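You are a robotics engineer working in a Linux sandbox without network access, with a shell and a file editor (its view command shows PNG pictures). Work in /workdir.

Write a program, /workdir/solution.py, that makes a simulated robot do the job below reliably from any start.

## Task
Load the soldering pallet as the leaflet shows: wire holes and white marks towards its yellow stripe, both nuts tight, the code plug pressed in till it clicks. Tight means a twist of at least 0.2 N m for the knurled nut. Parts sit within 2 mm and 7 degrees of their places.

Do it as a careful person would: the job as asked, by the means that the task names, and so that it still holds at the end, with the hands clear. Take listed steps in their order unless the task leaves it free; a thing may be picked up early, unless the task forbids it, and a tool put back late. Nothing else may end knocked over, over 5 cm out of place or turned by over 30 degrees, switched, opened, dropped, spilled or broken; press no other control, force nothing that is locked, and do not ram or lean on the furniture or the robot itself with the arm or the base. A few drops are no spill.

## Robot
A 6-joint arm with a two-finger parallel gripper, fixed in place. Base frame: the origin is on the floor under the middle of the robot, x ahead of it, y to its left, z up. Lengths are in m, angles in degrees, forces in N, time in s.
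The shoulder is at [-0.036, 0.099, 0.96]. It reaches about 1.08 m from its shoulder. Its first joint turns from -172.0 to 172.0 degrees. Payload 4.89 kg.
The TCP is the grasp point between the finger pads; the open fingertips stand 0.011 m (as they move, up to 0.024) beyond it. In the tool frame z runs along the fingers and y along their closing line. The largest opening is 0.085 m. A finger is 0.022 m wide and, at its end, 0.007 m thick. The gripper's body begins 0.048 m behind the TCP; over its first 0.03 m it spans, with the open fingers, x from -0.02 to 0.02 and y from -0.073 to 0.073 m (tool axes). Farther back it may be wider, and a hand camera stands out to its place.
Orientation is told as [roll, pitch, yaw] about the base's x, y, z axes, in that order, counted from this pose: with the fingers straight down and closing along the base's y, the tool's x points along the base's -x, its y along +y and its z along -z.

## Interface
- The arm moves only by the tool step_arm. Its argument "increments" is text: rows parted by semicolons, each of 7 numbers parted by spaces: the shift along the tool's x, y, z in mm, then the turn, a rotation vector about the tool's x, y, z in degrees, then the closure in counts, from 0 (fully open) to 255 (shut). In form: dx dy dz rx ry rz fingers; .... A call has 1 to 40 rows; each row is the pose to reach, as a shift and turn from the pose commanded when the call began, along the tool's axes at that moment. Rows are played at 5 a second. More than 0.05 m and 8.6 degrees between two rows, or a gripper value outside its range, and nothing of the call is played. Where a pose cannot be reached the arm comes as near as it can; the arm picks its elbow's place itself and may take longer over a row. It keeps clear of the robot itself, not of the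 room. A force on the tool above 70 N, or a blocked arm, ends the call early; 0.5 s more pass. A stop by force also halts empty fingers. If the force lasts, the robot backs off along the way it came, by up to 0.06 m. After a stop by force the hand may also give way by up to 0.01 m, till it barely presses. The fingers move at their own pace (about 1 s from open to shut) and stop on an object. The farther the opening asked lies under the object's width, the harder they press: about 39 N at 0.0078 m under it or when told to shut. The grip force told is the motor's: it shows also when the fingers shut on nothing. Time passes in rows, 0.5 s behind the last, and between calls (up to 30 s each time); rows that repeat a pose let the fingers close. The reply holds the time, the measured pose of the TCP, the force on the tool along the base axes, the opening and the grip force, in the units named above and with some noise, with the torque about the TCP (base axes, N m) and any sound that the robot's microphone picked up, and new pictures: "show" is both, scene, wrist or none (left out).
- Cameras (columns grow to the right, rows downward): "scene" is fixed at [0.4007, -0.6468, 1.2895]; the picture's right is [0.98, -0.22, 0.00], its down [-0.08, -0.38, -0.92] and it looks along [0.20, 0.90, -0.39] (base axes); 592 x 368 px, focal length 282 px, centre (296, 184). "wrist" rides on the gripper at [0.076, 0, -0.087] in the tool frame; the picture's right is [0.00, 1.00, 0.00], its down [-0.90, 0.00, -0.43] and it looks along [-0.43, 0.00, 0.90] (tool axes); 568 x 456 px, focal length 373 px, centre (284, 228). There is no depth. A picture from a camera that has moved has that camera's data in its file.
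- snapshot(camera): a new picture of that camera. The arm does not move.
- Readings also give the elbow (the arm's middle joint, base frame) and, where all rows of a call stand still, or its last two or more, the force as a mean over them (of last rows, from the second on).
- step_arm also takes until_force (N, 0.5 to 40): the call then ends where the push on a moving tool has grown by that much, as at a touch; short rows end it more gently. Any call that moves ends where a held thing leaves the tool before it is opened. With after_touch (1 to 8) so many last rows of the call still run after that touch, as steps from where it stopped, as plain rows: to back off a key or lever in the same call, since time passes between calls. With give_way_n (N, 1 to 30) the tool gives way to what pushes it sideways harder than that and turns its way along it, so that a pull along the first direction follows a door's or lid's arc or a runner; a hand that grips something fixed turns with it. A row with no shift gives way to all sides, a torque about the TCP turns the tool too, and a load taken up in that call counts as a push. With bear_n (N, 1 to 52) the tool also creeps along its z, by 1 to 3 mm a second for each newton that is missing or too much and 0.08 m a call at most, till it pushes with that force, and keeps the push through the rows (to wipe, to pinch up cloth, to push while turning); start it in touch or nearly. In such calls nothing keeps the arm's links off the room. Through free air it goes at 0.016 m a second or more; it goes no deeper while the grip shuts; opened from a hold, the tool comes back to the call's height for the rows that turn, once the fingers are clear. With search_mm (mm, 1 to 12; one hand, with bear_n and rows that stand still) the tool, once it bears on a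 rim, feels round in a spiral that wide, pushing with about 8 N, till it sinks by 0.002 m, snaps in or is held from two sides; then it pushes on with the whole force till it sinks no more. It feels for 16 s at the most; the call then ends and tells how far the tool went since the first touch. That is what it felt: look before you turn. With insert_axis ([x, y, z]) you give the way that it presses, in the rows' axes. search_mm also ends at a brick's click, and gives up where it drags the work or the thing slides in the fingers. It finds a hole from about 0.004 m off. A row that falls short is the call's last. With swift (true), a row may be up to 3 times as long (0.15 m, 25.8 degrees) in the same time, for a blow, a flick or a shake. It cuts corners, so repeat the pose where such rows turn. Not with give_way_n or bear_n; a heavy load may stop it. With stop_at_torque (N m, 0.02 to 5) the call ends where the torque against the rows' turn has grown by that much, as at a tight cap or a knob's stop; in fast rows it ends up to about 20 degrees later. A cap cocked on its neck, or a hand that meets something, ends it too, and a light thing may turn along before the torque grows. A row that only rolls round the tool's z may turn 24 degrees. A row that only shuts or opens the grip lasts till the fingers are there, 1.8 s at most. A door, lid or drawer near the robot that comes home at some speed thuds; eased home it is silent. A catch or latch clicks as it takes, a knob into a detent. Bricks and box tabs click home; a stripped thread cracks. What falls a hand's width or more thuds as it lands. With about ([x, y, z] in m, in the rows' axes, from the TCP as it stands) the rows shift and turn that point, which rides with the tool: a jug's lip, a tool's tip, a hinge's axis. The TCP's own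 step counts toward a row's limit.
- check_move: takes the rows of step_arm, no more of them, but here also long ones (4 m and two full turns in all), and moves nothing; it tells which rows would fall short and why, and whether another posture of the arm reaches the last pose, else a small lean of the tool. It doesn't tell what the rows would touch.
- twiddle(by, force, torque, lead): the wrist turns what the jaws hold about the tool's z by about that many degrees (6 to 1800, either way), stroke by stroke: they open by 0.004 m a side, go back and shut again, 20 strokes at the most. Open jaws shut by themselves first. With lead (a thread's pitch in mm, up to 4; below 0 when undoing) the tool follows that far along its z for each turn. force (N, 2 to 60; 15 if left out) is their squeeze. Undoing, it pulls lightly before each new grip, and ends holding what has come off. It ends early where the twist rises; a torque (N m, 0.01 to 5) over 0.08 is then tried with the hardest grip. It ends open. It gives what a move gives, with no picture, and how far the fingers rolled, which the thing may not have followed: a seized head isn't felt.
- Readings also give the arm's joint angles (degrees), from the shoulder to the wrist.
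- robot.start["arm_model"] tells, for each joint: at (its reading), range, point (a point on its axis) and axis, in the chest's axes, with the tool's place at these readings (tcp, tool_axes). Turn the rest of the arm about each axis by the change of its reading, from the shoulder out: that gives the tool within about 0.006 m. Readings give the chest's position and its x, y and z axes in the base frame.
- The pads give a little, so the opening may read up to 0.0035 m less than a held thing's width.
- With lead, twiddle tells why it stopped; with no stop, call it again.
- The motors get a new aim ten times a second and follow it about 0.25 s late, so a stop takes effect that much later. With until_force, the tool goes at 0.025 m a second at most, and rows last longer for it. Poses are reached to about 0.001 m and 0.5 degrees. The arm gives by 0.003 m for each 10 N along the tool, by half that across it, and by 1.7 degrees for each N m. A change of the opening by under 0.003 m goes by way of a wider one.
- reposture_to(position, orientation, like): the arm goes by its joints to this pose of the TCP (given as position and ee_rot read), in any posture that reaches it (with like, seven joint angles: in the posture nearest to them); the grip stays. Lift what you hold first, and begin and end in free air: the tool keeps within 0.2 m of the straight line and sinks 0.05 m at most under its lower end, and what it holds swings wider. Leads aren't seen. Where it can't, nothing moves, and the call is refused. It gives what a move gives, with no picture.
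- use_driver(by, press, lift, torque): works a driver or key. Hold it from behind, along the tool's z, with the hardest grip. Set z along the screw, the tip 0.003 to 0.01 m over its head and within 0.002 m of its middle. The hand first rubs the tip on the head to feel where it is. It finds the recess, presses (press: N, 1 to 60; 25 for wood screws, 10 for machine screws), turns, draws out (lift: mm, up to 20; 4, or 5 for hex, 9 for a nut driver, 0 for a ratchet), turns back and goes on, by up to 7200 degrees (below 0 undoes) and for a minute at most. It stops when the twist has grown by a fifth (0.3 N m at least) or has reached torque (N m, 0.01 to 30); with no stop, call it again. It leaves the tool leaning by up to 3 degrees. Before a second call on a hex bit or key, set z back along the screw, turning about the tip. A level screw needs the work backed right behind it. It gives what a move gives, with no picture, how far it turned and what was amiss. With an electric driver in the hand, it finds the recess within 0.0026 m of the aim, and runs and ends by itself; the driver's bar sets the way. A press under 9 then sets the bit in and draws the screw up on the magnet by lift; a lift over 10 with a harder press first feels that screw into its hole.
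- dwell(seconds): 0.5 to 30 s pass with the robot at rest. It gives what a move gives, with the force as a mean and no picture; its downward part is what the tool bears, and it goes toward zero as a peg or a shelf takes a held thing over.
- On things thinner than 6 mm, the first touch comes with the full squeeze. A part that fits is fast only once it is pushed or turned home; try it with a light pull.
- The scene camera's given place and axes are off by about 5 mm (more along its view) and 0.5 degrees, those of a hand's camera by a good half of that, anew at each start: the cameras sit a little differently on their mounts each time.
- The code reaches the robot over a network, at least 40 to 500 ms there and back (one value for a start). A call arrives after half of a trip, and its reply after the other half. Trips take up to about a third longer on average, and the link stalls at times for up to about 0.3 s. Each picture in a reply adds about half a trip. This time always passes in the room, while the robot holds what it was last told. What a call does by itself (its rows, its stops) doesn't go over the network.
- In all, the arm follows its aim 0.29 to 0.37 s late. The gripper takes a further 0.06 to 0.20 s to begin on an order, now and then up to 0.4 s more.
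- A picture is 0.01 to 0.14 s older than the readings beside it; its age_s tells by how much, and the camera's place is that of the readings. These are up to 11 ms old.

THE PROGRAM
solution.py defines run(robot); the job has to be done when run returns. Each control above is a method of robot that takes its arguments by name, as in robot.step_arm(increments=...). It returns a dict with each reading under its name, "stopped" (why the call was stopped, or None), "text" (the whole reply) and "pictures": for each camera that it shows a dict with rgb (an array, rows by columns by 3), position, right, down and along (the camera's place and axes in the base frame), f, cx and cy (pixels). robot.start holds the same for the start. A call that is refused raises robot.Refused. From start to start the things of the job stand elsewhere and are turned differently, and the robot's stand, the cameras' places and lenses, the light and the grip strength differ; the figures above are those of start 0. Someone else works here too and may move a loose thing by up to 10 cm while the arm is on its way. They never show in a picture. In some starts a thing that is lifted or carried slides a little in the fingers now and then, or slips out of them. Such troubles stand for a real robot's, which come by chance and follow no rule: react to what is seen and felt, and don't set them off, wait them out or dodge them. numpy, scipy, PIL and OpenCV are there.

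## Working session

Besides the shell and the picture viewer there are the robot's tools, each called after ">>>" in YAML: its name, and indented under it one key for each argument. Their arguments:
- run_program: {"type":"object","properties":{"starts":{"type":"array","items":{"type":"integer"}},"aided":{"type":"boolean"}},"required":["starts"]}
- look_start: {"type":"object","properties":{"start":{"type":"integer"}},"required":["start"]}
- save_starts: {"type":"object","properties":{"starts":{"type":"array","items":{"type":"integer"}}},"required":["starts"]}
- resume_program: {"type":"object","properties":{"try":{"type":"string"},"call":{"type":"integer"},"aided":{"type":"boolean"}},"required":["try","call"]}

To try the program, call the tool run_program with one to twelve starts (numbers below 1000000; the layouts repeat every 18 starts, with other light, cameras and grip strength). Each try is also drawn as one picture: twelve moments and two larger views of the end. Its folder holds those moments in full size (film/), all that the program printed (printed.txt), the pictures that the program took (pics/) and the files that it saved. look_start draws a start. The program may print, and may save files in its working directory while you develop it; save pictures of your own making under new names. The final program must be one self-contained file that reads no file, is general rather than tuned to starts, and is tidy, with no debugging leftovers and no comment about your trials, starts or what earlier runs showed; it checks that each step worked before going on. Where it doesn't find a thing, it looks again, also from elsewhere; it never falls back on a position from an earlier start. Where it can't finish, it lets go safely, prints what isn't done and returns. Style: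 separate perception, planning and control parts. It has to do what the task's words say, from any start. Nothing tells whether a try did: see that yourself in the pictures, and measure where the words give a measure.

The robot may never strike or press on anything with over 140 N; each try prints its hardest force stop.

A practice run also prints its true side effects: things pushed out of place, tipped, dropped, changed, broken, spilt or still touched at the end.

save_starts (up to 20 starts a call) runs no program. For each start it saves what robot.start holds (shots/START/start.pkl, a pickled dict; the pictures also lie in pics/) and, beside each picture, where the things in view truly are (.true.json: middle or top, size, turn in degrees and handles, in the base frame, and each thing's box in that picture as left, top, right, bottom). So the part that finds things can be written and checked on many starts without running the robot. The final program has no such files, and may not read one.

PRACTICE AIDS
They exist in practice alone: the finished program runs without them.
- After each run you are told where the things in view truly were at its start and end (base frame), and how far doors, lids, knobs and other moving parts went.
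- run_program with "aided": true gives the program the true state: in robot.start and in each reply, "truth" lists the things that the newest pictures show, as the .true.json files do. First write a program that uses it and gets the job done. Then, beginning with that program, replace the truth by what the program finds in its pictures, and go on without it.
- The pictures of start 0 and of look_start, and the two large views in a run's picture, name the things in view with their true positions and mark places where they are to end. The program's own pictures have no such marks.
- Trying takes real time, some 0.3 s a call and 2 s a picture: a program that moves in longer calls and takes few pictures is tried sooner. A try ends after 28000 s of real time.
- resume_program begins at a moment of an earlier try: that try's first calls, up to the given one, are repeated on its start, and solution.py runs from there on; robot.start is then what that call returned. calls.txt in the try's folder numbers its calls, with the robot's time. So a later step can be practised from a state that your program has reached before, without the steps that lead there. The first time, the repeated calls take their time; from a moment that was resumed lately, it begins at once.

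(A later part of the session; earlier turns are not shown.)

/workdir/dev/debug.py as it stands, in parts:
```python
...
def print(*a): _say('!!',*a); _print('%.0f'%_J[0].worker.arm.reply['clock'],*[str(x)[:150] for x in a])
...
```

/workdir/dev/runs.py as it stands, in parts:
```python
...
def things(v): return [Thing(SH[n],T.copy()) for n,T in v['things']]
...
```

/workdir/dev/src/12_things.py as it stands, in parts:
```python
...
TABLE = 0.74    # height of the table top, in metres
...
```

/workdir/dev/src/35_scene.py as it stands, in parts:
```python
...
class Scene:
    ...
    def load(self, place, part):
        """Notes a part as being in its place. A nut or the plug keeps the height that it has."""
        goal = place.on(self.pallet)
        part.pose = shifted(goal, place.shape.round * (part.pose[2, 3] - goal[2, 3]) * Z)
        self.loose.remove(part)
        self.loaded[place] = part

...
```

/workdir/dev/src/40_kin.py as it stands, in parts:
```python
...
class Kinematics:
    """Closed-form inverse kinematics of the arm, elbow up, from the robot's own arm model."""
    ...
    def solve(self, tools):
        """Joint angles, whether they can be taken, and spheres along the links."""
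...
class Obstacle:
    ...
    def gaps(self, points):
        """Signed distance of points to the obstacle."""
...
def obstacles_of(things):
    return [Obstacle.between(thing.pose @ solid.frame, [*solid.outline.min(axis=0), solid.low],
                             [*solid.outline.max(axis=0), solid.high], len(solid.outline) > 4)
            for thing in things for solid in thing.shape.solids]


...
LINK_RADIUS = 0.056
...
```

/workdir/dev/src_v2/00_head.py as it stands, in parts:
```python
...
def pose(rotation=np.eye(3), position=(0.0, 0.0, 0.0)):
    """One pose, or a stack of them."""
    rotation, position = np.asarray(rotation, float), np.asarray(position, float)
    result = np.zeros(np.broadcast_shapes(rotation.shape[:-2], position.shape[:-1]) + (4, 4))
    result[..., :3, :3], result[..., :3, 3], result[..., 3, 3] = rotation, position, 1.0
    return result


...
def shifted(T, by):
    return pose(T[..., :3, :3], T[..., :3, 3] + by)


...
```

```bash
cd /workdir/dev; cat src/40_kin.py; python3 - <<'E'
import pickle,numpy as np
L=pickle.load(open('/workdir/runs/015_start43/views.pkl','rb'))
for i,c in enumerate(L['calls']):
    r=c['reply']
    if 208<r['clock']<226: print(i,r['clock'],r['position'],r['ee_rot'],r['joint angles'],r['elbow'],r['stopped'])
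    if r['stopped'] and 'forearm' in r['stopped']: print(r['text'])
E
```

```text
# ======================================================================================
# Planning
# ======================================================================================

NEAREST_WRIST = 0.185       # any nearer to the first joint's axis, the arm meets the robot's body


class Kinematics:
    """Closed-form inverse kinematics of the arm, elbow up, from the robot's own arm model."""

    def __init__(self, start):
        model = start["arm_model"]
        joints = [0, 1, 3, 4, 5, 6]
        points = np.array(model["point"])[joints] + start["chest position"]
        side = unit(model["axis"][1])
        self.limits = np.array(model["range"], float)[joints]
        self.shoulder = points[0]
        self.upper, self.fore = (np.linalg.norm(np.cross(points[i + 1] - points[i], side))
                                 for i in (1, 2))
        self.elbow_offset = (points[2] - points[0]) @ side
        self.wrist_offset = (points[4] - points[0]) @ side
        self.wrist_link = abs((points[5] - points[4]) @ unit(model["axis"][5]))
        tcp = np.array(model["tcp"]) + start["chest position"]
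        self.tool_length = (tcp - points[4]) @ unit(model["axis"][6])

    def _wrist(self, position, forward):
        centre = position - self.tool_length * forward - self.shoulder
        radius = np.maximum(np.hypot(centre[..., 0], centre[..., 1]), self.wrist_offset)
        swing = np.arctan2(centre[..., 1], centre[..., 0]) - np.arcsin(self.wrist_offset / radius)
        out = np.stack([np.cos(swing), np.sin(swing), 0 * swing], axis=-1)
        side = np.cross(Z, out)
        return centre, swing, out, side, unit(np.cross(forward, side))

    def solve(self, tools):
        """Joint angles, whether they can be taken, and spheres along the links."""
        forward = tools[..., :3, 2]
        centre, swing, out, side, link = self._wrist(tools[..., :3, 3], forward)
        knuckle = centre - self.wrist_link * link
        along, up = np.sum(knuckle * out, axis=-1), knuckle[..., 2]
        bend = np.arccos(np.clip((along ** 2 + up ** 2 - self.upper ** 2 - self.fore ** 2)
                                 / (2 * self.upper * self.fore), -1, 1))
        lift = np.arctan2(along, up) - np.arctan2(self.fore * np.sin(bend),
                                                  self.upper + self.fore * np.cos(bend))
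        pitch = lift + bend + np.arctan2(link[..., 2], np.sum(link * out, axis=-1))
        yaw = np.arccos(np.clip(np.sum(forward * side, axis=-1), -1, 1))
        roll = np.arctan2(np.sum(tools[..., :3, 0] * np.cross(link, forward), axis=-1),
                          -np.sum(tools[..., :3, 0] * link, axis=-1))
        joints = np.degrees(np.stack([swing, lift, bend, pitch, yaw, roll], axis=-1))
        low = np.maximum(self.limits[:, 0] + 2, [-180, -180, 16, -180, 22, -180])
        high = np.minimum(self.limits[:, 1] - 2, [180, 180, 180, 270, 158, 180])
        usable = np.all((joints > low) & (joints < high), axis=-1) & (along > NEAREST_WRIST)

        elbow = self.upper * (np.sin(lift)[..., None] * out + np.cos(lift)[..., None] * Z)
        elbow = elbow + self.elbow_offset * side
        forearm_end = knuckle - (self.wrist_offset - self.elbow_offset) * side
        links = [centre + 0.015 * link, centre - 0.05 * link, knuckle - 0.015 * link,
                 knuckle - 0.06 * side, forearm_end - 0.015 * side]
        links += [forearm_end + share * (elbow - forearm_end) for share in (0.2, 0.4, 0.7, 1.0)]
        return joints, usable, np.stack(links, axis=-2) + self.shoulder

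    def sweep(self, A, B, steps):
        """Poses from A to B in a straight line, with the last joint inside its range."""
        share = np.arange(1, steps + 1) / steps
        position = A[:3, 3] + share[:, None] * (B[:3, 3] - A[:3, 3])
        forward = blend(pose(), pose(turn_onto(A[:3, 2], B[:3, 2])), share)[:, :3, :3] @ A[:3, 2]
        first, last = np.radians(self.solve(np.array([A, B]))[0][:, 5])
        roll = (first + share * (last - first))[:, None]
        link = self._wrist(position, forward)[4]
        across = np.sin(roll) * np.cross(link, forward) - np.cos(roll) * link
        return pose(np.stack([across, np.cross(forward, across), forward], axis=-1), position)


@dataclass
class Obstacle:
    """A box, or the upright cylinder inside it."""
    pose: np.ndarray
    half: np.ndarray
    round: bool = False

    @classmethod
    def between(cls, frame, low, high, round_=False):
        low, high = np.asarray(low, float), np.asarray(high, float)
        return cls(frame @ pose(position=(low + high) / 2), (high - low) / 2, round_)

    def gaps(self, points):
        """Signed distance of points to the obstacle."""
        local = (points - self.pose[:3, 3]) @ self.pose[:3, :3]
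        a, b, c = (np.abs(local[..., i]) - self.half[i] for i in range(3))
        if self.round:
            a, b = np.hypot(local[..., 0], local[..., 1]) - self.half[0], -1.0
        outside = np.sqrt(sum(np.maximum(over, 0) ** 2 for over in (a, b, c)))
        return outside + np.minimum(np.maximum(np.maximum(a, b), c), 0)


def obstacles_of(things):
    return [Obstacle.between(thing.pose @ solid.frame, [*solid.outline.min(axis=0), solid.low],
                             [*solid.outline.max(axis=0), solid.high], len(solid.outline) > 4)
            for thing in things for solid in thing.shape.solids]


def floor_at(height):
    """Everything under that height, in front of the robot."""
    return Obstacle.between(pose(), [0.1, -1.5, 0], [2, 1.5, height])


def clearance(centres, radii, obstacles, far):
    """The least gap between each set of spheres (n, m, 3) and the obstacles, up to `far`."""
    least = np.full(len(centres), far)
    if not len(centres):
        return least
    middle = centres.mean(axis=1)
    spread = (np.linalg.norm(centres - middle[:, None], axis=-1) + radii).max(axis=1)
    for obstacle in obstacles:
        near = obstacle.gaps(middle) - spread < least
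        if near.any():
            least[near] = np.minimum(least[near], (obstacle.gaps(centres[near]) - radii).min(axis=1))
    return least


LINK_RADIUS = 0.056


class Mover:
    """Finds tool poses and ways that the arm can take without touching anything."""

    def __init__(self, kinematics):
        self.kinematics = kinematics

    def room(self, tools, gap, obstacles, load=None, far=0.03):
        """The gap that arm, hand and load keep to the obstacles; -1 where the arm can't go."""
        tools = np.asarray(tools).reshape(-1, 4, 4)
        _, usable, links = self.kinematics.solve(tools)
        room = np.where(usable, clearance(links, LINK_RADIUS, obstacles, far), -1.0)
        spheres = hand_spheres(round(gap, 4))
        groups = [spheres[spheres[:, 2] < -0.03], spheres[spheres[:, 2] >= -0.03]]
        if load is not None:
            groups.append(np.c_[load, np.zeros(len(load))])
        for group in groups:
            open_ = room > -0.004
            room[open_] = np.minimum(room[open_], clearance(apply(tools[open_], group[:, :3]),
                                                            group[:, 3], obstacles, far))
        return room

    def effort(self, start, tools):
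        """How far the joints have to turn, in degrees, the last one counting half."""
        change = self.kinematics.solve(tools)[0] - self.kinematics.solve(start)[0]
        return np.abs(change * [1, 1, 1, 1, 1, 0.5]).max(axis=-1)

    def _leg(self, A, B):
        steps = max(1, int(np.ceil(distance(A, B) / 0.04)))
        while True:
            rows = self.kinematics.sweep(A, B, steps)
            if turn_between(np.concatenate([A[None], rows[:-1]]), rows).max() < 8.2:
                return rows
            steps += 1 + steps // 8

    def route(self, start, goal, gap, obstacles, load=None, margin=0.012):
        """Rows from start to goal: straight if that is free, else over raised corners."""
        end_room = self.room([start, goal], gap, obstacles, load)
        if end_room[1] < -0.5:
            return None
        inward = [unit((self.kinematics.shoulder - T[:3, 3]) * [1, 1, 0]) for T in (start, goal)]
        base = max(start[2, 3], goal[2, 3])
        ways = [[]]
        for rise, pull, upright in product((0.0, 0.03, 0.07, 0.13, 0.2), (0.0, 0.05, 0.14), (0, 1)):
            corners = [shifted(T, (base + rise - T[2, 3]) * Z + pull * way)
                       for T, way in zip((start, goal), inward)]
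            if upright:
                corners[1:1] = [pose(turn_onto(T[:3, 2], -Z) @ T[:3, :3], T[:3, 3])
                                for T in corners]
            ways.append(corners)
        for corners in ways:
            stops = [start]
            for stop in corners + [goal]:
                if distance(stops[-1], stop) > 1e-4 or turn_between(stops[-1], stop) > 0.1:
                    stops.append(stop)
            if len(stops) == 1:
                return goal[None]
            rows = np.concatenate([self._leg(A, B) for A, B in zip(stops, stops[1:])])
            if not self.kinematics.solve(rows)[1].all():
                continue
            before = np.concatenate([start[None], rows[:-1]])
            samples = np.concatenate([blend(A, B, [0.35, 0.7, 1]) for A, B in zip(before, rows)])
            needed = np.minimum.reduce([np.full(len(samples), margin)] + [
                room - 0.001 + 0.15 * distance(samples, T) for room, T in zip(end_room, (start, goal))])
            if np.all(self.room(samples, gap, obstacles, load) >= needed):
                return rows
        return None

    def viewpoints(self, target, direction, reach, above=8.0):
        """Tool poses from which the camera sees the target, looking along the direction.

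        The target appears `above` degrees over the picture's centre, clear of the fingers."""
        aimed = turn_onto(Z, direction) @ turn(Z, np.arange(0, 360, 15.0)) @ turn(X, -above)
        return pose(aimed, target - reach * unit(direction)) @ inverse(CAMERA_MOUNT)


80 209.4 [0.5939, 0.6329, 0.8286] [0.0, -15.0, -115.0] [42.2, 67.0, 0.0, 28.7, 81.9, 95.8, 158.0] [0.3444, 0.2683, 1.1279] None
81 212.6 [0.6008, 0.5406, 0.8336] [-0.1, 60.0, -135.0] [31.0, 51.0, 0.0, 105.4, 215.6, 77.8, 172.9] [0.3391, 0.1759, 1.2245] None
82 213.7 [0.6014, 0.5404, 0.8326] [-0.1, 60.0, -135.0] [30.9, 51.1, 0.0, 105.3, 215.6, 77.7, 172.8] [0.3391, 0.174, 1.2277] None
83 218.4 [0.6013, 0.5406, 0.7799] [-0.1, 60.0, -135.0] [30.9, 57.9, 0.0, 103.1, 220.2, 77.8, 172.9] [0.3674, 0.1905, 1.1882] None
84 221.6 [0.6013, 0.5354, 0.7912] [0.3, 60.7, -134.7] [30.4, 56.7, 0.0, 104.2, 220.8, 77.3, 172.6] [0.3613, 0.1852, 1.1953] stopped in row 9: the arm was blocked (forearm on something outside); the commanded pose is now the measured one
clock: 221.6
position: [0.6013, 0.5354, 0.7912]
ee_rot: [0.3, 60.7, -134.7]
wrist_force: [-0.6, 0.5, 0.1]
wrist_torque: [0.0, 0.01, 0.06]
finger_gap: 0.0229
grip_force: 29.1
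joint angles: [30.4, 56.7, 0.0, 104.2, 220.8, 77.3, 172.6]
elbow: [0.3613, 0.1852, 1.1953]
joints allow a turn about the tool's z of: [0.0, -340.0]
the forearm leant on something, up to 81 N
chest position: [0.0, 0.0, 0.9602]
chest axes: [[1.0, 0.0, 0.0], [0.0, 1.0, 0.0], [0.0, 0.0, 1.0]]
hardest press of base, trunk or arm so far: 80 N
stops so far: 1
stopped in row 9: the arm was blocked (forearm on something outside); the commanded pose is now the measured one
85 222.8 [0.6013, 0.5353, 0.792] [0.3, 60.7, -134.7] [30.4, 56.6, 0.0, 104.2, 220.7, 77.3, 172.6] [0.3589, 0.1857, 1.1948] None
86 224.2 [0.6013, 0.5353, 0.7921] [0.3, 60.7, -134.7] [30.4, 56.6, 0.0, 104.2, 220.7, 77.3, 172.6] [0.3589, 0.1857, 1.1948] None
```

```bash
cd /workdir/dev; export OMP_NUM_THREADS=1 OPENBLAS_NUM_THREADS=1; cat lib.py | head -40; sed -n 1,30p t_refind.py; cat src/50_grip.py
```

```text
import sys,glob,time
sys.path.insert(0,'/workdir/dev')
from pk import *
exec(''.join(open(f).read() for f in sorted(glob.glob('/workdir/dev/src/*.py'))),globals())
SETS=[18,19,20,21,22,23,24,25,26,27,28,29,30,31,14,33,34,17]
def views_of(d):
    cam=Camera(); cam.balance(d['shots']['over0']['pic']['rgb'])
    return cam,{n:View(v['pic'],v['tool'],v['gap'],cam) for n,v in d['shots'].items()}
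def paintmap(v):
    out=np.zeros(v.rgb.shape,np.float32)
    for n,c in dict(green=(0,200,0),gold=(0,200,255),red=(0,0,255),brown=(40,70,120),blue=(255,60,0),black=(120,0,120),grey=(90,90,90),metal=(165,165,165)).items():
        out+=v.paint(n)[...,None]*np.array(c,np.float32)
    return (np.clip(out,0,255)*(0.4+0.6*v.clear[...,None])).astype(np.uint8)
def bgrv(v): return np.ascontiguousarray(np.clip(v.rgb[...,::-1],0,255).astype(np.uint8))
def draw(v,shape,T,scale=1,crop=None,col=(255,0,255),im=None,matches=False):
    if im is None:
        im=bgrv(v)
        if scale!=1: im=cv2.resize(im,None,fx=scale,fy=scale,interpolation=cv2.INTER_CUBIC)
    m=match_edges(shape,T,v,2)
    if m:
        px=v.project(apply(T,m.points))
        for p in px:
            q=((p+.5)*scale-.5)
            cv2.circle(im,(int(round(q[0]*8)),int(round(q[1]*8))),6,col,-1,cv2.LINE_AA,3)
    if crop:
        c=np.round((v.project(apply(T,shape.middle))+.5)*scale).astype(int); s=int(crop*scale)
        im=cv2.copyMakeBorder(im,s,s,s,s,0); c=np.clip(c,0,np.array(im.shape[1::-1])-2*s); im=im[c[1]:c[1]+2*s,c[0]:c[0]+2*s]
    return im
def tr(d,name): return [t for t in d['truth'] if t['name']==name]
def yawof(T): return np.degrees(np.arctan2(T[1,0],T[0,0]))
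def rectify(v,T,origin,ex,ey,w,h,res=0.2):
    """plane patch in part frame (mm)"""
    u,vv=np.meshgrid(np.arange(w/res+1)*res,np.arange(h/res+1)*res)
    P=(np.array(origin)+u[...,None]*np.array(ex)+vv[...,None]*np.array(ey))*MM
    px=v.project(apply(T,P.reshape(-1,3))).reshape(u.shape+(2,))
    return lookup(v.rgb,px),lookup(v.clear,px)
def grid(im,x0,y0,res,step=5,flip=False):
    im=np.ascontiguousarray(np.clip(im[...,::-1],0,255).astype(np.uint8))
    for x in np.arange(np.ceil(x0/step)*step,x0+im.shape[1]*res,step):
        c=int(round((x-x0)/res)); cv2.line(im,(c,0),(c,6),(0,255,255),1); cv2.putText(im,'%d'%x,(c-8,18),0,.35,(0,255,255))
from runs import *
import sys
def scene_at(V,n,drop=None):
    sc=Scene(); ts=things(V[n])
    sc.pallet=[t for t in ts if t.shape is PALLET][0]; sc.leaflets=[t for t in ts if t.shape is LEAFLET]
    for t in ts:
        if t.shape in (PALLET,LEAFLET): continue
        pl=[p for p in PLACES if p.shape is t.shape and p not in sc.loaded and np.linalg.norm((p.on(sc.pallet)-t.pose)[:2,3])<.0005]
        if pl: sc.loaded[pl[0]]=t
        else: sc.loose.append(t); t.merit=1.5
    cam=Camera(V[n]['mount'].copy(),V[n]['gains'],V[n]['light']); m=sc.pallet.pose[:2,3]
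    sc.table=Tabletop(Chart([mkview(V[i],cam) for i in range(1,9)],m-[0.34,0.58],m+[0.22,0.42]))
    return sc,cam
CASES=[('013_start6',101,104),('013_start6',112,115),('013_start6',161,170),('013_start6',171,180),('013_start15',116,119),('013_start15',120,129),('013_start15',149,158),('013_start4',103,106),('013_start12',1,23),('013_start15',1,23)]
if __name__=='__main__':
  for k in map(int,sys.argv[1:]):
    r,a,b=CASES[k]; V=load(r); out=[]
    for anyw in (True,):
        sc,cam=scene_at(V,b); vs=[mkview(V[i],cam) for i in range(a,b+1)]; old=list(sc.loose); t0=time.process_time()
        sc.take_stock(vs,anywhere=anyw)
        o=[]
        for t in sc.loose:
            if t not in old:
                ts=[x for x in (truth(V[i],t.shape,t.centre) for i in range(a,b+1)) if x] if t.shape in SIGNS else []
                o.append('%s %.2f at %s err %.0f'%(t.shape.name,t.merit,mm(t.centre-sc.pallet.pose[:3,3]),min([np.linalg.norm(t.centre-x['centre'])*1000 for x in ts],default=-1)))
        out.append('%s: %s miss %s %.0fs'%(anyw,o,[s.name for s in SIGNS if sc.missing(s)],time.process_time()-t0))
    print(k,r,a,b,'\n   '+'\n   '.join(out))
# ---- Grips ---------------------------------------------------------------------------

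# For each part: the axes that the fingers may close along, and how far the tool may lean
# while the part goes into the pallet.
HANDLING = {TERMINAL: ((1, 0), 25), RELAY: ((1, 0), 25), BOARD: ((0, 1), 25),
            BAR: ((1, 2), 25), NUT: ((1,), 1), PLUG: ((1,), 55)}
STEEPEST = 73.0             # the farthest that the tool is ever tilted
PLAYS = (7 * MM, 4 * MM, 2.5 * MM)      # how far each open finger may stand off from a part
RISES = np.array([0, 3, 7, 12, 19, 28, 42, 60]) * MM
WOUND_BACK = -150.0         # the last joint's angle before a nut's first turn


@dataclass
class Grips:
    """Tool poses in a part's frame, the width that each closes on, and how poorly it holds."""
    tools: np.ndarray
    widths: np.ndarray
    costs: np.ndarray
    skims: np.ndarray       # whether the fingertips first feel for the surface under the part


def pinches(shape, index, rotation):
    """Yields the ways to pinch a part across one of its axes, with the tool turned so.

    Each is the fingertips' place, the share of the part's side that they hold, and a cost."""
    size = np.ptp(shape.bulk.corners, axis=0)
    face, margin = np.minimum(size, 0.07), 2 * MM if shape is BOARD else 1.5 * MM
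    face[[0, index] if shape.round else index] = 0
    counts = np.clip(np.ceil(face / (0.4 * MM)), 1, 30)
    contacts = np.stack(np.meshgrid(*[(np.arange(n) - (n - 1) / 2) * side / n
                                      for side, n in zip(face, counts)]), axis=-1).reshape(-1, 3)
    across, _, along = (contacts @ rotation).T
    tips = np.r_[np.arange(along.max(), along.min() + margin, -max(MM, np.ptp(along) / 16)),
                 along.max() + np.array([0.4, 1, 2, 3, 4.5]) * MM]
    for tip, aside in product(tips, np.array([0, -4, 4, -8, 8]) * MM * max(1, face.max() / 0.05)):
        held = (np.abs(across - aside) < 0.011 - margin) & (np.abs(tip - along - 0.019) < 0.019 - margin)
        if held.sum() > 2 and tip - along.min() < (0.2 if shape is BAR else 0.05):
            off_centre = np.linalg.norm(contacts[held, :2].mean(axis=0)) / (0.012 + 0.1 * face.max())
            place = shape.bulk.sphere[0] + rotation @ [aside, 0, tip]
            place[index] = shape.middle[index]
            yield place, held.mean(), (off_centre ** 2 + 12 * abs(aside)
                                       + 0.3 * ramp(tip - along.min(), 0.008, 0.0))


def skim(rotation):
    """Like a pinch, for a board that lies flat: the fingertips' lowest corner is at its face.

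    The tool has to lean a little for that, as upright fingertips ride up onto the board."""
    down = np.sign(rotation[2, 2]) * Z
    slope = rotation[:, 0] @ down
    place = BOARD.middle - 0.8 * MM * down - 0.011 * np.sign(slope) * rotation[:, 0]
    return place, 0.1, 1.0 + 8 * abs(slope)


@lru_cache
def grips_of(shape):
    found, indices = [], HANDLING[shape][0]
    for index, side, tilt in product(indices, (1,) if shape.round else (1, -1), np.arange(0, 360, 7.5)):
        closing, width = side * np.eye(3)[index], (shape.high - shape.low)[index]
        forward = turn(closing, tilt) @ (-Y if index == 2 else -Z)
        rotation = np.column_stack([np.cross(closing, forward), closing, forward])
        ways = [(*way, False) for way in pinches(shape, index, rotation)]
        if shape is BOARD and 0.96 < abs(forward[2]) < 0.995:
            ways.append((*skim(rotation), True))
        found += [(pose(rotation, tip - fingertip(width) * forward), width, share,
                   cost + 0.4 * (index != indices[0]), skims) for tip, share, cost, skims in ways]
    tools, widths, shares, costs, skims = map(np.array, zip(*found))
    return Grips(tools, widths, costs - 0.8 * np.log(shares / shares.max()), skims)


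def fitting_costs(shape):
    """How poorly each grip suits putting the part into its place. A nut is held on its axis."""
    tools = grips_of(shape).tools
    lean = angle(tools[:, :3, 2], -Z)
    centred = (np.linalg.norm(tools[:, :2, 3], axis=1) < 0.5 * MM) | (shape is not NUT)
    return np.where(centred & (lean < HANDLING[shape][1]), lean / 25, np.inf)


def way_out(tools):
    """The direction nearest to straight up in which open fingers slide off a part."""
    closing = tools[..., :3, 1]
    return unit(Z - closing[..., 2:] * closing)


def drag_out(tools):
    """The level move that draws a finger out from under a part that has been let go."""
    closing = tools[..., :3, 1]
    return -0.035 * unit(closing * [1, 1, 0]) * np.sign(closing[..., 2:]) * (np.abs(closing[..., 2:]) > 0.25)


def lowest_of_hand(tools, gap, ups=Z):
    """The height of the hand's lowest point at each tool pose, along `ups`."""
    spheres = hand_spheres(round(gap, 4))
    local = np.sum(tools[:, :3, :3] * ups[..., None], axis=1)
    lowest = [(some @ spheres[:, :3].T - spheres[:, 3]).min(axis=1)
              for some in np.array_split(local, 1 + len(local) // 500)]
    return np.concatenate(lowest) + np.sum(tools[:, :3, 3] * ups, axis=1)


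def tilt_cost(tilt):
    return np.where(tilt < STEEPEST, 0.5 * (tilt / 45) ** 2 + ramp(tilt, 55, STEEPEST), np.inf)


def tightness(room, wanted=3 * MM):
    return np.where(room > 0.15 * MM, 1.5 * ramp(room, wanted, 0) ** 2, np.inf)


@lru_cache
def lay_downs(shape):
    """For each way to lie and each grip: the cost of setting the part down so, and its rotation.

    The part may lean when it is let go, as long as it then falls the right way. It may lean
    farther where the upper finger can pull it over."""
    grips, options = grips_of(shape), []
    weighed = shape.corners - shape.bulk.sphere[0]
    for up in shape.rests:
        back = -grips.tools[:, :3, 2]
        sides = np.array([side for side in BOX_RESTS if abs(side @ up) < 0.5])
        towards = sides[np.argmax(back @ sides.T, axis=1)]

        def leaning(lean):
            ups = np.cos(np.radians(lean)) * up + np.sin(np.radians(lean)) * towards
            return ups, -(ups @ weighed.T).min(axis=1)

        costs, best = np.full(len(back), np.inf), np.zeros((len(back), 3))
        heights = np.array([leaning(lean)[1] for lean in range(91)])
        tipping = np.cumprod(heights > np.maximum.accumulate(heights) - 0.03 * MM, axis=0).sum(axis=0) - 5
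        tipping += 15 * (shape is BAR) * (np.abs(grips.tools[:, :3, 1] @ up) > 0.9)
        for lean in range(0, 75, 5):
            ups = leaning(lean)[0]
            tilt, lift = angle(back, ups), np.zeros(len(back))
            fall = heights[lean] - heights[0]
            stable = (lean < tipping - 6) & (tilt < STEEPEST) & (fall < (0.03 if shape is BOARD else 0.008))
            for width in np.unique(grips.widths[stable]):
                mine = stable & (grips.widths == width)
                lift[mine] = lowest_of_hand(grips.tools[mine], width + 2 * PLAYS[-1], ups[mine])
            room = lift - (ups @ shape.corners.T).min(axis=1)
            cost = np.where(stable, tilt_cost(tilt) + tightness(room)
                            + 0.3 * (lean > 0) + 4 * (lean / np.maximum(tipping, 1)) ** 2, np.inf)
            best[cost < costs], costs = ups[cost < costs], np.minimum(cost, costs)
        options.append((up, costs, best))
    return options


def ranked(costs, surcharge, batch=60):
    """Yields (total, index) from the least total up; surcharges are worked out only as needed."""
    order, waiting = np.argsort(costs), []
    order = order[np.isfinite(costs[order])]
    for first in range(0, len(order), batch):
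        some = order[first:first + batch]
        waiting = sorted(waiting + [entry for entry in zip(costs[some] + surcharge(some), some)
                                    if np.isfinite(entry[0])])
        while waiting and waiting[0][0] <= costs[some[-1]]:
            yield waiting.pop(0)
    yield from waiting


def spots_for(shape, up, surfaces):
    """The poses with that direction up that are free on the surfaces, and the room to spare."""
    turns = pose(turn(Z, np.arange(0.0, 360, 15)) @ turn_onto(up, Z)) @ pose(position=-shape.middle)
    turns[:, 2, 3] -= apply(turns[0], shape.corners)[:, 2].min()
    along = np.linspace(-1, 1, 21) * shape.high[0] if shape is BAR else np.zeros(1)
    needed = (shape.high[1] if shape is BAR else shape.radius) + 0.006 + 0.012 * (np.abs(along) < 0.02)
    ends, spare = [], []
    for surface, T in product(surfaces, turns):
        poses = shifted(T, surface.spots)
        room = (surface.space(apply(poses, shape.middle + np.outer(along, X))) - needed).min(axis=1)
        ends.append(poses[room > 0])
        spare.append(room[room > 0])
    return np.concatenate(ends), np.concatenate(spare)


def slots_for(up, things):
    """The poses of a level board on free rails of the board rest, and the room to spare."""
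    turns = pose(turn(Z, np.array([0.0, 180.0])) @ turn_onto(up, Z), BOARD.middle)
    ends = np.reshape([thing.pose @ shifted(turns, [x * MM, 0, BOARD_REST.high[2]])
                       for thing, x in product(things, REST_SLOTS) if thing.shape is BOARD_REST],
                      (-1, 4, 4)) @ pose(position=-BOARD.middle)
    others = obstacles_of([thing for thing in things if thing.shape is not BOARD_REST])
    spare = clearance(apply(ends, BOARD.spots.points), 0.0, others, 0.03) - 4 * MM
    return ends[spare > 0], spare[spare > 0]


@dataclass
class Plan:
    """How a part is picked up, and where it is let go."""
    cost: float
    start: np.ndarray           # the part's pose now
    grip: np.ndarray            # the tool's pose in the part's frame
    width: float
    skims: bool
    play: float                 # how far the fingers stand off before they close
    end: np.ndarray = None      # the part's pose when it is let go
    end_play: float = PLAYS[0]
    pallet: np.ndarray = None   # the pallet's pose, if the part is let go in its place


class Planner:
    """Chooses grips, and places to set parts down, among the things on the table."""

    def __init__(self, mover, fixed):
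        self.mover, self.fixed = mover, fixed
        self.failures = []      # tool poses at which picking up went wrong

    def access(self, tools, widths, things, part=None, plays=PLAYS):
        """The cost of getting the fingers in and out at these poses, and the play to do it with."""
        costs, chosen = np.full(len(tools), np.inf), np.zeros(len(tools))
        around, own = obstacles_of(things) + self.fixed, obstacles_of([part] if part else [])
        for width in np.unique(widths):
            floor = lowest_of_hand(tools, width)
            mine = np.flatnonzero((widths == width) & (floor > TABLE))
            shut = self.mover.room(tools[mine], width, around + [floor_at(TABLE - 0.005)], far=0.006)
            mine, shut = mine[shut > 0], shut[shut > 0]
            paths = shifted(tools[mine, None], RISES[:, None] * way_out(tools[mine])[:, None])
            for play in plays if len(mine) else ():
                room = self.mover.room(paths, width + 2 * play, around + own, far=0.006)
                room = room.reshape(len(mine), -1).min(axis=1)
                lowest = np.minimum(floor[mine], lowest_of_hand(tools[mine], width + 2 * play))
                cost = (tightness(lowest - TABLE) + tightness(np.minimum(room, shut))
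                        + 0.3 * ramp(room, 0.006, 0.003) + 10 * (plays[0] - play))
                better = cost < costs[mine]
                costs[mine[better]], chosen[mine[better]] = cost[better], play
        return costs, chosen

    def failures_at(self, part):
        return sum(np.linalg.norm(T[:3, 3] - part.centre) < 0.035 for T in self.failures)

    def _bad_memories(self, tools):
        """For each tool pose, how often picking up went wrong at much the same pose."""
        return sum((distance(tools, T) < 8 * MM) & (angle(tools[:, :3, 2], T[:3, 2]) < 12)
                   & (np.abs(tools[:, :3, 1] @ T[:3, 1]) > 0.93) for T in self.failures)

    def _pickups(self, part, things, grip_costs, grip_surcharge=np.zeros_like):
        """Yields the grip's index and the plan of each way to pick a part up, the best first."""
        grips, T = grips_of(part.shape), part.pose
        if part.shape.round:
            T = T @ pose(turn(Z, np.degrees(np.arctan2(T[2, 1], T[2, 0]))))
        starts, usable = T @ part.shape.twins, np.flatnonzero(np.isfinite(grip_costs))
        tools = (starts[:, None] @ grips.tools[usable]).reshape(-1, 4, 4)
        index, plays = np.tile(usable, len(starts)), np.zeros(len(tools))
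        joints, reachable, _ = self.mover.kinematics.solve(tools)
        costs = (grips.costs[index] + grip_costs[index] + tilt_cost(angle(tools[:, :3, 2], -Z))
                 + 0.1 * (joints[:, 5] / 180) ** 2 + 1.5 * self._bad_memories(tools)
                 + np.where(reachable, 0, np.inf))

        def surcharge(some):
            cost = grip_surcharge(index[some]).astype(float)
            open_ = some[np.isfinite(cost)]
            extra, plays[open_] = self.access(tools[open_], grips.widths[index[open_]], things, part)
            cost[np.isfinite(cost)] += extra
            return cost

        for cost, n in ranked(costs, surcharge):
            i = index[n]
            yield i, Plan(cost, starts[n // len(usable)], grips.tools[i], grips.widths[i],
                          grips.skims[i], plays[n])

    def direct(self, part, place, pallet, things):
        """A plan that takes the part straight to its place, or None."""
        grips, goal = grips_of(part.shape), place.on(pallet)
        ends = goal @ part.shape.twins[::2 if part.shape.round else 1]
        around, arrivals = near(things, goal[:3, 3], 0.25), {}
        best_roll, weight = (WOUND_BACK, 3.0) if part.shape is NUT else (0.0, 0.2)

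        def arrival(indices):
            new = np.setdiff1d(indices, list(arrivals)).astype(int)
            tools = (ends[:, None] @ grips.tools[new]).reshape(-1, 4, 4)
            costs, plays = self.access(tools, np.tile(grips.widths[new], len(ends)), around,
                                       plays=PLAYS[1:])
            costs += weight * ((self.mover.kinematics.solve(tools)[0][:, 5] - best_roll) / 180) ** 2
            for column, i in enumerate(new):
                row = costs[column::len(new)].argmin()
                arrivals[i] = costs[column::len(new)][row], ends[row], plays[column::len(new)][row]
            return np.array([arrivals[i][0] for i in indices])

        for i, plan in self._pickups(part, things, fitting_costs(part.shape), arrival):
            return replace(plan, end=arrivals[i][1], end_play=arrivals[i][2], pallet=pallet.pose)
        return None

    def around_nut(self, nut, things):
        """A plan that grips a nut where it is, so as to turn it; or None."""
        return next((plan for _, plan in self._pickups(nut, things, fitting_costs(NUT))), None)

    def aside(self, part, things, surfaces):
        """A plan that sets the part down on a free surface, as upright as it can; or None."""
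        options = lay_downs(part.shape)
        costs = np.array([cost + angle(up, Z) / 12 for up, cost, _ in options])
        tried = []
        for i, plan in self._pickups(part, things, costs.min(axis=0)):
            if any(turn_between(plan.grip, other) < 1 for other in tried):
                continue
            tried.append(plan.grip)
            up = options[costs[:, i].argmin()][2][i]
            berth = self.berth(Thing(part.shape, plan.start), plan.grip, plan.width, up, things, surfaces)
            if berth:
                return replace(plan, end=berth[0], end_play=berth[1])
            if len(tried) > 12:
                break
        return None

    def berth(self, part, grip, width, up, things, surfaces):
        """A free place for a part that is let go with that direction up: its pose and the play.

        A board that is about level goes on the board rest if it can, where it is easy to grip."""
        choose = partial(self._best_berth, part, grip, width, things)
        level = part.shape is BOARD and abs(up[2]) > 0.9
        on_rest = choose(*slots_for(np.sign(up[2]) * Z, things)) if level else None
        return on_rest or choose(*spots_for(part.shape, up, surfaces))

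    def _best_berth(self, part, grip, width, things, ends, spare):
        if not len(ends):
            return None
        tools = ends @ grip
        joints, reachable, _ = self.mover.kinematics.solve(tools)
        far = np.linalg.norm((ends[:, :3, 3] - self.mover.kinematics.shoulder)[:, :2], axis=1)
        costs = (2 * ramp(spare, 0.025, 0) ** 2 + 2 * distance(ends, part.pose)
                 + 2 * ramp(far, 0.8, 0.95) + 0.5 * ramp(np.abs(joints[:, 4] - 90), 40, 70)
                 + self.mover.effort(part.pose @ grip, tools) / 300 + np.where(reachable, 0, np.inf))
        costs[np.argsort(costs)[1500:]] = np.inf
        plays, drags = np.zeros(len(ends)), drag_out(tools)
        room = lowest_of_hand(tools[:1], width)[0] - apply(ends[0], part.shape.corners)[:, 2].min()
        least = min(tightness(room), 1.5)

        def surcharge(some):
            access = partial(self.access, widths=np.full(len(some), width), things=things,
                             plays=PLAYS[-1:] if drags.any() else PLAYS)
            cost, plays[some] = access(tools[some])
            for share in (0.5, 1.0) if drags.any() else ():
                cost = np.maximum(cost, access(shifted(tools[some], share * drags[some]))[0])
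            return cost - least

        return next(((ends[i], plays[i]) for _, i in ranked(costs, surcharge)), None)
```

```bash
cd /workdir/dev; export OMP_NUM_THREADS=1 OPENBLAS_NUM_THREADS=1; cat runs.py | head -20; cat > /tmp/a.py <<'E'
import sys; sys.path.insert(0,'/workdir/dev')
from runs import *
import pickle
st=pickle.load(open('/workdir/shots/7/start.pkl','rb'))
K=Kinematics(st); print(vars(K))
L=pickle.load(open('/workdir/runs/015_start43/views.pkl','rb'))
V=L['views']; ts=things(V[31])
for i in (83,84):
    T=L['calls'][i]['pose']; j,u,l=K.solve(T); print(j.round(1),L['calls'][i]['reply']['joint angles']); print(l.round(4))
T=shifted(L['calls'][83]['pose'],-.010*Z); l=K.solve(T)[2]
print('table',(l[:,2]-LINK_RADIUS-TABLE).round(4))
for t in ts:
    g=np.min([o.gaps(l) for o in obstacles_of([t])],axis=0)-LINK_RADIUS
    if g.min()<.03: print(t.shape.name,t.pose[:3,3].round(3),g.round(3))
print(st['arm_model'])
print(L['calls'][84]['args']['increments'][:600])
E
python3 /tmp/a.py; ls /workdir/runs/015_start43/film /workdir/runs/015_start43/pics | head -30
```

```text
from lib import *
import pickle,os
SH={s.name:s for s in (PALLET,TERMINAL,RELAY,BOARD,BAR,NUT,PLUG,LEAFLET,*FURNISHINGS)}
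TN={'clamp bar':'clamp bar','board':'relay board','knurled nut':'knurled nut','screw terminal':'screw terminal','relay':'cube relay','code plug':'code plug','pallet':'soldering pallet'}
def rundir(r): return sorted(glob.glob('/workdir/runs/*_start%s'%r))[-1] if str(r).isdigit() else '/workdir/runs/'+r
def load(r):
    d=rundir(r); V=pickle.load(open(d+'/views.pkl','rb'))
    if isinstance(V,dict): 
        fs=sorted(glob.glob(d+'/pics/*_wrist.png'),key=lambda f:int(os.path.basename(f).split('_')[0]))[1:]
        for v,f in zip(V['views'],fs): v['file']=f
        return V['views']
    return V
def calls(r): return pickle.load(open(rundir(r)+'/views.pkl','rb'))['calls']
def mkview(v,cam=None):
    p=dict(v['pic'])
    p['rgb']=cv2.imdecode(p['rgb'],1) if 'rgb' in p else cv2.imread(v['file'])[...,::-1]
    w=View(p,v['tool'],v['gap'],cam or Camera(v['mount'].copy(),v['gains'],v['light'])); return w
def things(v): return [Thing(SH[n],T.copy()) for n,T in v['things']]
def truth(v,shape,c):
    ts=[t for t in (v['truth'] or []) if t['name']==TN[shape.name]]
{'limits': array([[-170.,  170.],
       [ -95.,  112.],
       [   2.,  164.],
       [ -66.,  273.],
       [-170.,  170.],
       [-175.,  175.]]), 'shoulder': array([0.0599, 0.    , 0.96  ]), 'upper': np.float64(0.42503786820403056), 'fore': np.float64(0.3919978659546666), 'elbow_offset': np.float64(0.006965713136282403), 'wrist_offset': np.float64(0.13401831951818863), 'wrist_link': np.float64(0.09996561110731621), 'tool_length': np.float64(0.2420128942212242)}
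[ 30.9  57.9 103.  220.2  77.8 172.9] [30.9, 57.9, 0.0, 103.1, 220.2, 77.8, 172.9]
[[0.46   0.396  0.9138]
 [0.4315 0.3789 0.8579]
 [0.4029 0.3619 0.8021]
 [0.4404 0.3143 0.815 ]
 [0.4826 0.244  0.815 ]
 [0.4529 0.2437 0.8891]
 [0.431  0.2306 0.9633]
 [0.3982 0.2109 1.0744]
 [0.3653 0.1912 1.1856]]
[ 30.5  56.7 104.2 220.8  77.4 172.6] [30.4, 56.7, 0.0, 104.2, 220.8, 77.3, 172.6]
[[0.4584 0.3901 0.9226]
 [0.4303 0.3736 0.8664]
 [0.4023 0.357  0.8102]
 [0.4392 0.3091 0.8231]
 [0.4808 0.2384 0.8231]
 [0.451  0.2383 0.8972]
 [0.4289 0.2253 0.9713]
 [0.3957 0.2057 1.0824]
 [0.3624 0.1862 1.1935]]
table [ 0.1078  0.0519 -0.0039  0.009   0.009   0.0835  0.1579  0.2696  0.3813]
board rest [0.577 0.342 0.74 ] [0.119 0.091 0.085 0.045 0.008 0.086 0.163 0.28  0.398]
clamp bar [0.509 0.427 0.749] [0.096 0.056 0.039 0.007 0.012 0.078 0.155 0.271 0.389]
board [0.556 0.265 0.754] [0.136 0.103 0.093 0.049 0.006 0.084 0.161 0.278 0.395]
{'at': [21.83, -11.96, 0.0, 118.73, 106.72, 89.95, 21.8], 'range': [[-170.0, 170.0], [-95.0, 112.0], [0.0, 0.0], [2.0, 164.0], [-66.0, 273.0], [-170.0, 170.0], [-175.0, 175.0]], 'point': [[0.06, 0.0, 0.0], [0.0087, 0.1281, 0.0], [0.0087, 0.1281, 0.0], [-0.0244, -0.0263, 0.4158], [0.324, 0.1133, 0.3027], [0.2768, 0.2312, 0.3027], [0.3695, 0.2684, 0.2026]], 'axis': [[0.0, 0.0, 1.0], [-0.3718, 0.9283, 0.0], [0.0, 0.0, 0.0], [-0.3718, 0.9283, 0.0], [0.3718, -0.9283, 0.0], [-0.9283, -0.3718, 0.0008], [-0.0011, 0.0004, -1.0]], 'slides': [False, False, False, False, False, False, False], 'tcp': [0.3694, 0.2685, 0.0606], 'tool_axes': [[-1.0, -0.0004, 0.0011], [-0.0004, 1.0, 0.0004], [-0.0011, 0.0004, -1.0]]}
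-0.990 -0.000 0.571 0.000 0.000 0.000 211; -1.979 -0.000 1.143 0.000 0.000 0.000 211; -2.969 -0.000 1.714 0.000 0.000 0.000 211; -3.959 -0.000 2.286 0.000 0.000 0.000 211; -4.949 -0.000 2.857 0.000 0.000 0.000 211; -5.938 -0.000 3.429 0.000 0.000 0.000 211; -6.928 -0.000 4.000 0.000 0.000 0.000 211; -7.918 -0.000 4.571 0.000 0.000 0.000 211; -8.908 -0.000 5.143 0.000 0.000 0.000 211; -9.897 -0.000 5.714 0.000 0.000 0.000 211; -10.887 -0.000 6.286 0.000 0.000 0.000 211; -11.877 -0.000 6.857 0.000 0.000 0.000 211; -12.867 -0.000 7.429 0.000 0.000 0.000 211; -13.856 -0.000 8.000 0.000 0.000 0.000
/workdir/runs/015_start43/film:
00_0s.png
01_39s.png
02_123s.png
03_186s.png
04_300s.png
05_416s.png
06_644s.png
07_886s.png
08_1092s.png
09_1277s.png
10_1576s.png
11_1801s.png

/workdir/runs/015_start43/pics:
000_scene.json
000_scene.png
000_wrist.json
000_wrist.png
003_wrist.json
003_wrist.png
006_wrist.json
006_wrist.png
008_wrist.json
008_wrist.png
011_wrist.json
011_wrist.png
013_wrist.json
013_wrist.png
016_wrist.json
```

```bash
cd /workdir; f(){ echo "== $1"; grep -v -E 'KEY (hardest|stops so)|truth \[|spin' runs/015_start$1/log.txt | awk -v a=$2 -v b=$3 '$1>=a && $1<=b' | cut -c1-175; }; f 37 440 740; f 51 900 1000
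```

```text
== 37
   449  lifted gap 18.8 grip 28
   453  in hand v58 e0.74 a0.34 moved (0.0 -0.2 -0.4) [-0.0 -0.0 -0.0] gap 18.8  true:(-0.2 -0.3 0.6) tilt 0/0 yaw -90.0/-90.0
   458  in hand v59 e0.91 a0.16 moved (-0.0 -0.1 0.2) [-0.0 -0.0 0.0] gap 18.8  true:(-0.1 0.4 0.3) tilt 0/0 yaw -90.0/-90.0
   461  over off(0.5 -0.4 9.2) [0.2 0.2 0.0] F[0.0, -0.3, 0.0] gap 18.8
   462   touch touch_down off(-0.0 -0.4 5.3) [0.2 0.1 0.0] F[-0.2, -0.8, 0.3] gap 18.8 short 8.4 
   468   bear (10,) off(0.4 -0.7 0.4) [0.9 0.4 -0.3] F[1.8, 0.8, 0.5] gap 18.8 stopped in row the tool went since the first touch: [-0.0011, -0.0008, 0.0002]
   468   eased off(0.4 -0.7 0.4) [0.9 0.4 -0.3] F[1.8, 0.8, 0.5] gap 18.8
   468  let go off(0.4 -0.7 0.4) [0.9 0.4 -0.3] F[1.8, 0.8, 0.5] gap 18.8
   472  NOT in place relay v[60] e0.93 a0.79 w0.87 (0.9 -1.0 -0.0) [-0.0 0.0 -0.6]  true:(0.7 1.0 0.0) tilt 0/0 yaw -90.0/-90.0
   487 identify relay v[61, 62, 63] lead 0.93 e0.92 a0.69 at (14.0 -72.5 25.2) tilt 0  true:(-0.1 0.5 0.2) tilt 0/0 yaw -90.0/-89.7
   501   pallet moved (0.1 -0.5 -0.0) [-0.0 0.0 -0.1]
   501  in place screw terminal v[64, 65, 66] e0.95 a0.84 w0.81 (0.0 0.1 0.1) [1.3 1.3 0.3]  true:(0.6 -0.1 0.0) tilt 0/0 yaw -90.0/-90.1
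   501  in place relay v[64, 65, 66] e0.87 a0.56 w0.79 (0.6 -0.8 0.1) [-1.5 -0.8 -0.2]  true:(0.4 0.8 -0.0) tilt 0/0 yaw -90.0/-90.1
   501  in place screw terminal v[64, 65, 66] e0.93 a0.90 w0.82 (-0.5 0.5 0.2) [1.3 0.8 0.6]  true:(-0.6 -0.1 0.0) tilt 0/0 yaw -90.0/-90.1
   501  in place relay v[64, 65, 66] e0.91 a0.61 w0.80 (-0.1 -0.1 0.1) [-1.0 -0.2 -0.5]  true:(-0.7 -0.2 0.0) tilt 0/0 yaw -90.0/-90.1
   501  in place relay v[64, 65, 66] e0.89 a0.65 w0.80 (-0.2 -0.4 0.0) [0.2 1.5 0.4]  true:(0.1 0.8 0.0) tilt 0/0 yaw -90.0/-90.1
   501  in place screw terminal v[64, 65, 66] e0.98 a0.80 w0.82 (0.4 -0.4 0.2) [0.1 -0.1 -0.1]  true:(0.3 -0.1 0.0) tilt 0/0 yaw -90.0/-90.1
   514 identify board v[67, 68, 69] lead 0.19 e0.95 a0.69 at (-108.8 38.4 14.1) tilt 0  true:(-0.4 0.3 0.1) tilt 0/0 yaw 89.0/89.3
   514  pick D  c1.0 w46 tip(0.0 0.0 -4.3) tilt 0>0 play 7/4
   534  lifted gap 46.0 grip 32
   540  in hand v71 e0.94 a0.85 moved (-0.3 -0.1 0.2) [0.1 0.0 0.2] gap 46.0  true:(0.4 0.1 0.2) tilt 0/0 yaw -90.0/-90.2
   543  in hand v72 e0.97 a0.85 moved (-0.1 -0.0 0.1) [0.1 -0.1 0.0] gap 46.0  true:(0.5 0.2 0.4) tilt 0/0 yaw -90.0/-90.2
   546  over off(-0.4 -0.8 12.3) [-0.0 -0.1 -0.1] F[0.0, -0.9, 0.4] gap 46.0
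   549   touch touch_down off(-0.0 -0.4 6.4) [0.1 0.3 0.1] F[0.9, 0.4, 0.4] gap 46.0 short 9.4 
   567   bear (10,) off(1.5 -2.5 -4.8) [0.2 0.1 2.6] F[0.5, 0.3, 7.3] gap 46.0 None the tool went since the first touch: [-0.0026, -0.0013, -0.005]
   569   eased off(1.6 -3.7 -5.0) [-0.1 0.0 3.1] F[2.3, 1.7, -2.9] gap 46.0
   569  let go off(1.6 -3.7 -5.0) [-0.1 0.0 3.1] F[2.3, 1.7, -2.9] gap 46.0
   573  NOT in place board v[73] e0.46 a0.57 w0.98 (1.6 0.5 -0.0) [-0.0 -0.0 1.0]  true:(4.6 1.9 -0.2) tilt 0/0 yaw -89.0/-90.1
   589 identify board v[74, 75, 76] lead 0.14 e0.94 a0.54 at (-4.1 70.3 32.2) tilt 0  true:(0.3 0.2 0.2) tilt 0/0 yaw -89.0/-89.2
   589  pick D  c1.0 w46 tip(0.0 0.0 -2.8) tilt 0>0 play 7/4
   612  lifted gap 45.9 grip 36
   614  in hand v78 e0.94 a0.85 moved (-0.3 -0.1 0.1) [0.1 0.2 -0.1] gap 45.9  true:(0.1 -0.1 -0.2) tilt 1/1 yaw -90.0/-89.6
   614   pallet e0.41 [78]
   614   pallet moved (1.5 -2.8 0.0) [-0.0 0.0 0.7]
   617  in hand v79 e0.95 a0.85 moved (-0.1 -0.0 0.2) [0.0 -0.1 0.0] gap 45.9  true:(0.6 0.2 -0.0) tilt 1/0 yaw -89.0/-89.1
   620  over off(-0.3 0.3 11.3) [0.2 -0.3 0.3] F[-0.2, -0.7, 0.4] gap 45.9
   622   touch touch_down off(-0.0 -0.2 5.0) [0.2 -0.3 0.3] F[-0.1, -0.5, 0.0] gap 45.9 short 8.0 
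   634   bear (10,) off(0.1 -0.4 -1.6) [-0.5 -1.2 -0.2] F[1.1, -2.4, 1.2] gap 45.9 stopped in row the tool went since the first touch: [-0.0005, 0.0007, -0.0017]
   634   eased off(0.1 -0.4 -1.6) [-0.5 -1.2 -0.2] F[1.1, -2.4, 1.2] gap 45.9
   634  let go off(0.1 -0.4 -1.6) [-0.5 -1.2 -0.2] F[1.1, -2.4, 1.2] gap 45.9
   639  in place board v[80] e0.98 a0.83 w0.99 (-0.0 0.0 0.0) [0.0 0.0 -0.0]  true:(-0.1 -0.6 -0.2) tilt 0/0 yaw -89.0/-89.4
   652 identify board v[81, 82, 83] lead 0.18 e0.95 a0.66 at (-105.2 120.0 13.8) tilt 0  true:(-0.5 0.4 -0.2) tilt 0/0 yaw -91.0/-90.7
   652  pick D  c1.0 w46 tip(0.0 0.0 -4.3) tilt 0>0 play 7/4
   676  lifted gap 46.1 grip 33
   679  in hand v85 e0.93 a0.84 moved (-0.2 -0.1 -0.2) [0.1 -0.0 -0.1] gap 46.1  true:(0.3 -0.2 -0.3) tilt 1/1 yaw -89.0/-89.3
   682  in hand v86 e0.94 a0.84 moved (-0.0 -0.0 0.1) [0.1 -0.1 0.0] gap 46.1  true:(-0.2 -0.5 0.3) tilt 0/0 yaw -89.0/-89.3
   685  over off(-0.2 0.7 11.8) [0.1 0.3 0.2] F[-1.1, 0.1, -0.7] gap 46.1
   687   touch touch_down off(-0.5 1.0 8.5) [-0.0 0.3 0.1] F[-1.5, 0.2, -1.6] gap 46.1 short 11.5 
   705   bear (10,) off(1.7 -4.6 -3.6) [0.6 -0.5 -1.9] F[1.1, -1.3, 7.2] gap 46.1 None the tool went since the first touch: [-0.0048, -0.0017, -0.0036]
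   707   eased off(1.6 -4.6 -3.5) [0.6 -0.5 -1.9] F[4.1, -2.6, 0.2] gap 46.1
   707  let go off(1.6 -4.6 -3.5) [0.6 -0.5 -1.9] F[4.1, -2.6, 0.2] gap 46.1
   712  NOT in place board v[87] e0.47 a0.62 w0.98 (1.8 0.1 -0.0) [-0.0 0.0 -0.6]  true:(3.6 1.4 -0.2) tilt 0/0 yaw -90.0/-89.4
   724 identify board v[88, 89, 90] lead 0.12 e0.92 a0.57 at (-3.1 -1.5 32.1) tilt 0  true:(0.6 -0.2 0.1) tilt 0/0 yaw -90.0/-90.1
   724  pick D  c1.0 w46 tip(0.0 0.0 -4.3) tilt 0>0 play 7/4
== 51
   905  NOT in place knurled nut v[122] e0.50 a0.87 w0.96 (-0.6 -0.2 -0.0) [0.0 0.0 -15.4]  true:(-0.0 -0.0 -1.0) tilt 0/0 yaw 150.0/-90.0
   917 identify knurled nut v[123, 124, 125] lead 0.43 e0.84 a0.87 at (-4.6 124.4 51.6) tilt 0  true:(0.4 0.4 -0.4) tilt 0/0 yaw 150.0/-148.1
   932 identify knurled nut v[126, 127, 128] lead 0.08 NONE  true:(70.0 -494.0 -34.2) tilt 0/28 yaw 150.0/-2.3
   932 !! Setback: the knurled nut is not where it was thought to be.
   939   pallet moved (-0.3 0.3 0.0) [0.0 -0.0 -0.0]
   944   pallet moved (0.2 -0.3 -0.0) [-0.0 -0.0 -0.1]
   956 stock v131-134 plug:1.60 missing ['knurled nut']
   986 stock v135-144 plug:1.60 nut:1.70 missing []
```

```bash
cd /workdir; f(){ echo "== $1"; grep -v -E 'KEY (hardest|stops so)|truth \[|spin' runs/015_start$1/log.txt | awk -v a=$2 -v b=$3 '$1>=a && $1<=b' | cut -c1-175; }; f 43 905 1200
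```

```text
== 43
   910  in place board v[113, 114, 115] e0.90 a0.74 w0.98 (0.2 0.2 0.6) [0.2 -0.1 -0.2]  true:(0.0 0.0 -0.2) tilt 0/0 yaw -90.0/-90.0
   910  in place board v[113, 114, 115] e0.89 a0.75 w0.98 (0.0 -0.3 0.5) [0.2 -0.1 -0.1]  true:(0.0 0.0 -0.2) tilt 0/0 yaw -90.0/-90.0
   910  in place board v[113, 114, 115] e0.89 a0.77 w0.98 (-0.1 -0.3 0.4) [0.3 -0.0 0.1]  true:(0.0 0.0 -0.2) tilt 0/0 yaw -90.0/-90.0
   925 identify clamp bar v[116, 117, 118] lead 0.28 NONE  true:(-1.0 -0.5 -0.6) tilt 90/97 yaw 76.0/-103.8
   925 !! Setback: the clamp bar is not where it was thought to be.
   955 stock v121-124 nut:1.77 nut:1.76 plug:1.32 missing ['clamp bar']
   994 stock v125-134 nut:1.77 nut:1.76 plug:1.32 missing ['clamp bar']
  1046 stock v135-144 nut:1.77 nut:1.76 plug:1.32 bar:1.66 missing []
  1069 identify clamp bar v[145, 146, 147] lead 0.31 e0.73 a0.28 at (-208.7 91.1 9.0) tilt 90  true:(0.4 0.0 0.0) tilt 90/90 yaw 76.0/76.3
  1069  pick A50  c5.5 w12 tip(0.0 3.3 6.0) tilt 0>40 play 7/2
  1092   STOP stopped in row 4: the held thing left the tool; the commanded pose is now the measured one [0.6, 0.6, 0.6]
  1092 !! Setback: the clamp bar has slipped out of the fingers.
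  1098   pallet moved (-0.4 -0.6 -0.0) [-0.0 0.0 -0.0]
  1118 stock v151-154 nut:1.77 nut:1.76 plug:1.32 bar:1.46 missing []
  1138 identify clamp bar v[155, 156, 157] lead 0.30 e0.73 a0.28 at (-208.1 91.1 8.9) tilt 88  true:(0.6 0.4 -0.1) tilt 90/88 yaw 76.0/-103.9
  1138  pick A50  c5.9 w12 tip(6.2 4.1 6.0) tilt 8>41 play 7/2
  1156  lifted gap 11.8 grip 23
  1160  in hand v159 e0.87 a0.62 moved (0.1 0.1 -0.7) [0.0 0.3 0.2] gap 11.8  true:(1.0 0.4 -0.2) tilt 51/50 yaw 15.0/15.0
  1168   touch set_down  F[0.1, 0.2, 0.3] gap 11.8 short 7.8 
  1169  let go  F[-0.9, 1.0, -1.1] gap 11.8
  1194 identify clamp bar v[160, 161, 162] lead 0.30 e0.77 a0.66 at (-50.6 -222.7 21.0) tilt 0  true:(0.1 -0.4 -0.0) tilt 0/0 yaw 15.0/15.5
  1194  pick D  c1.6 w18 tip(0.0 0.0 6.2) tilt 0>0 play 7/4
```

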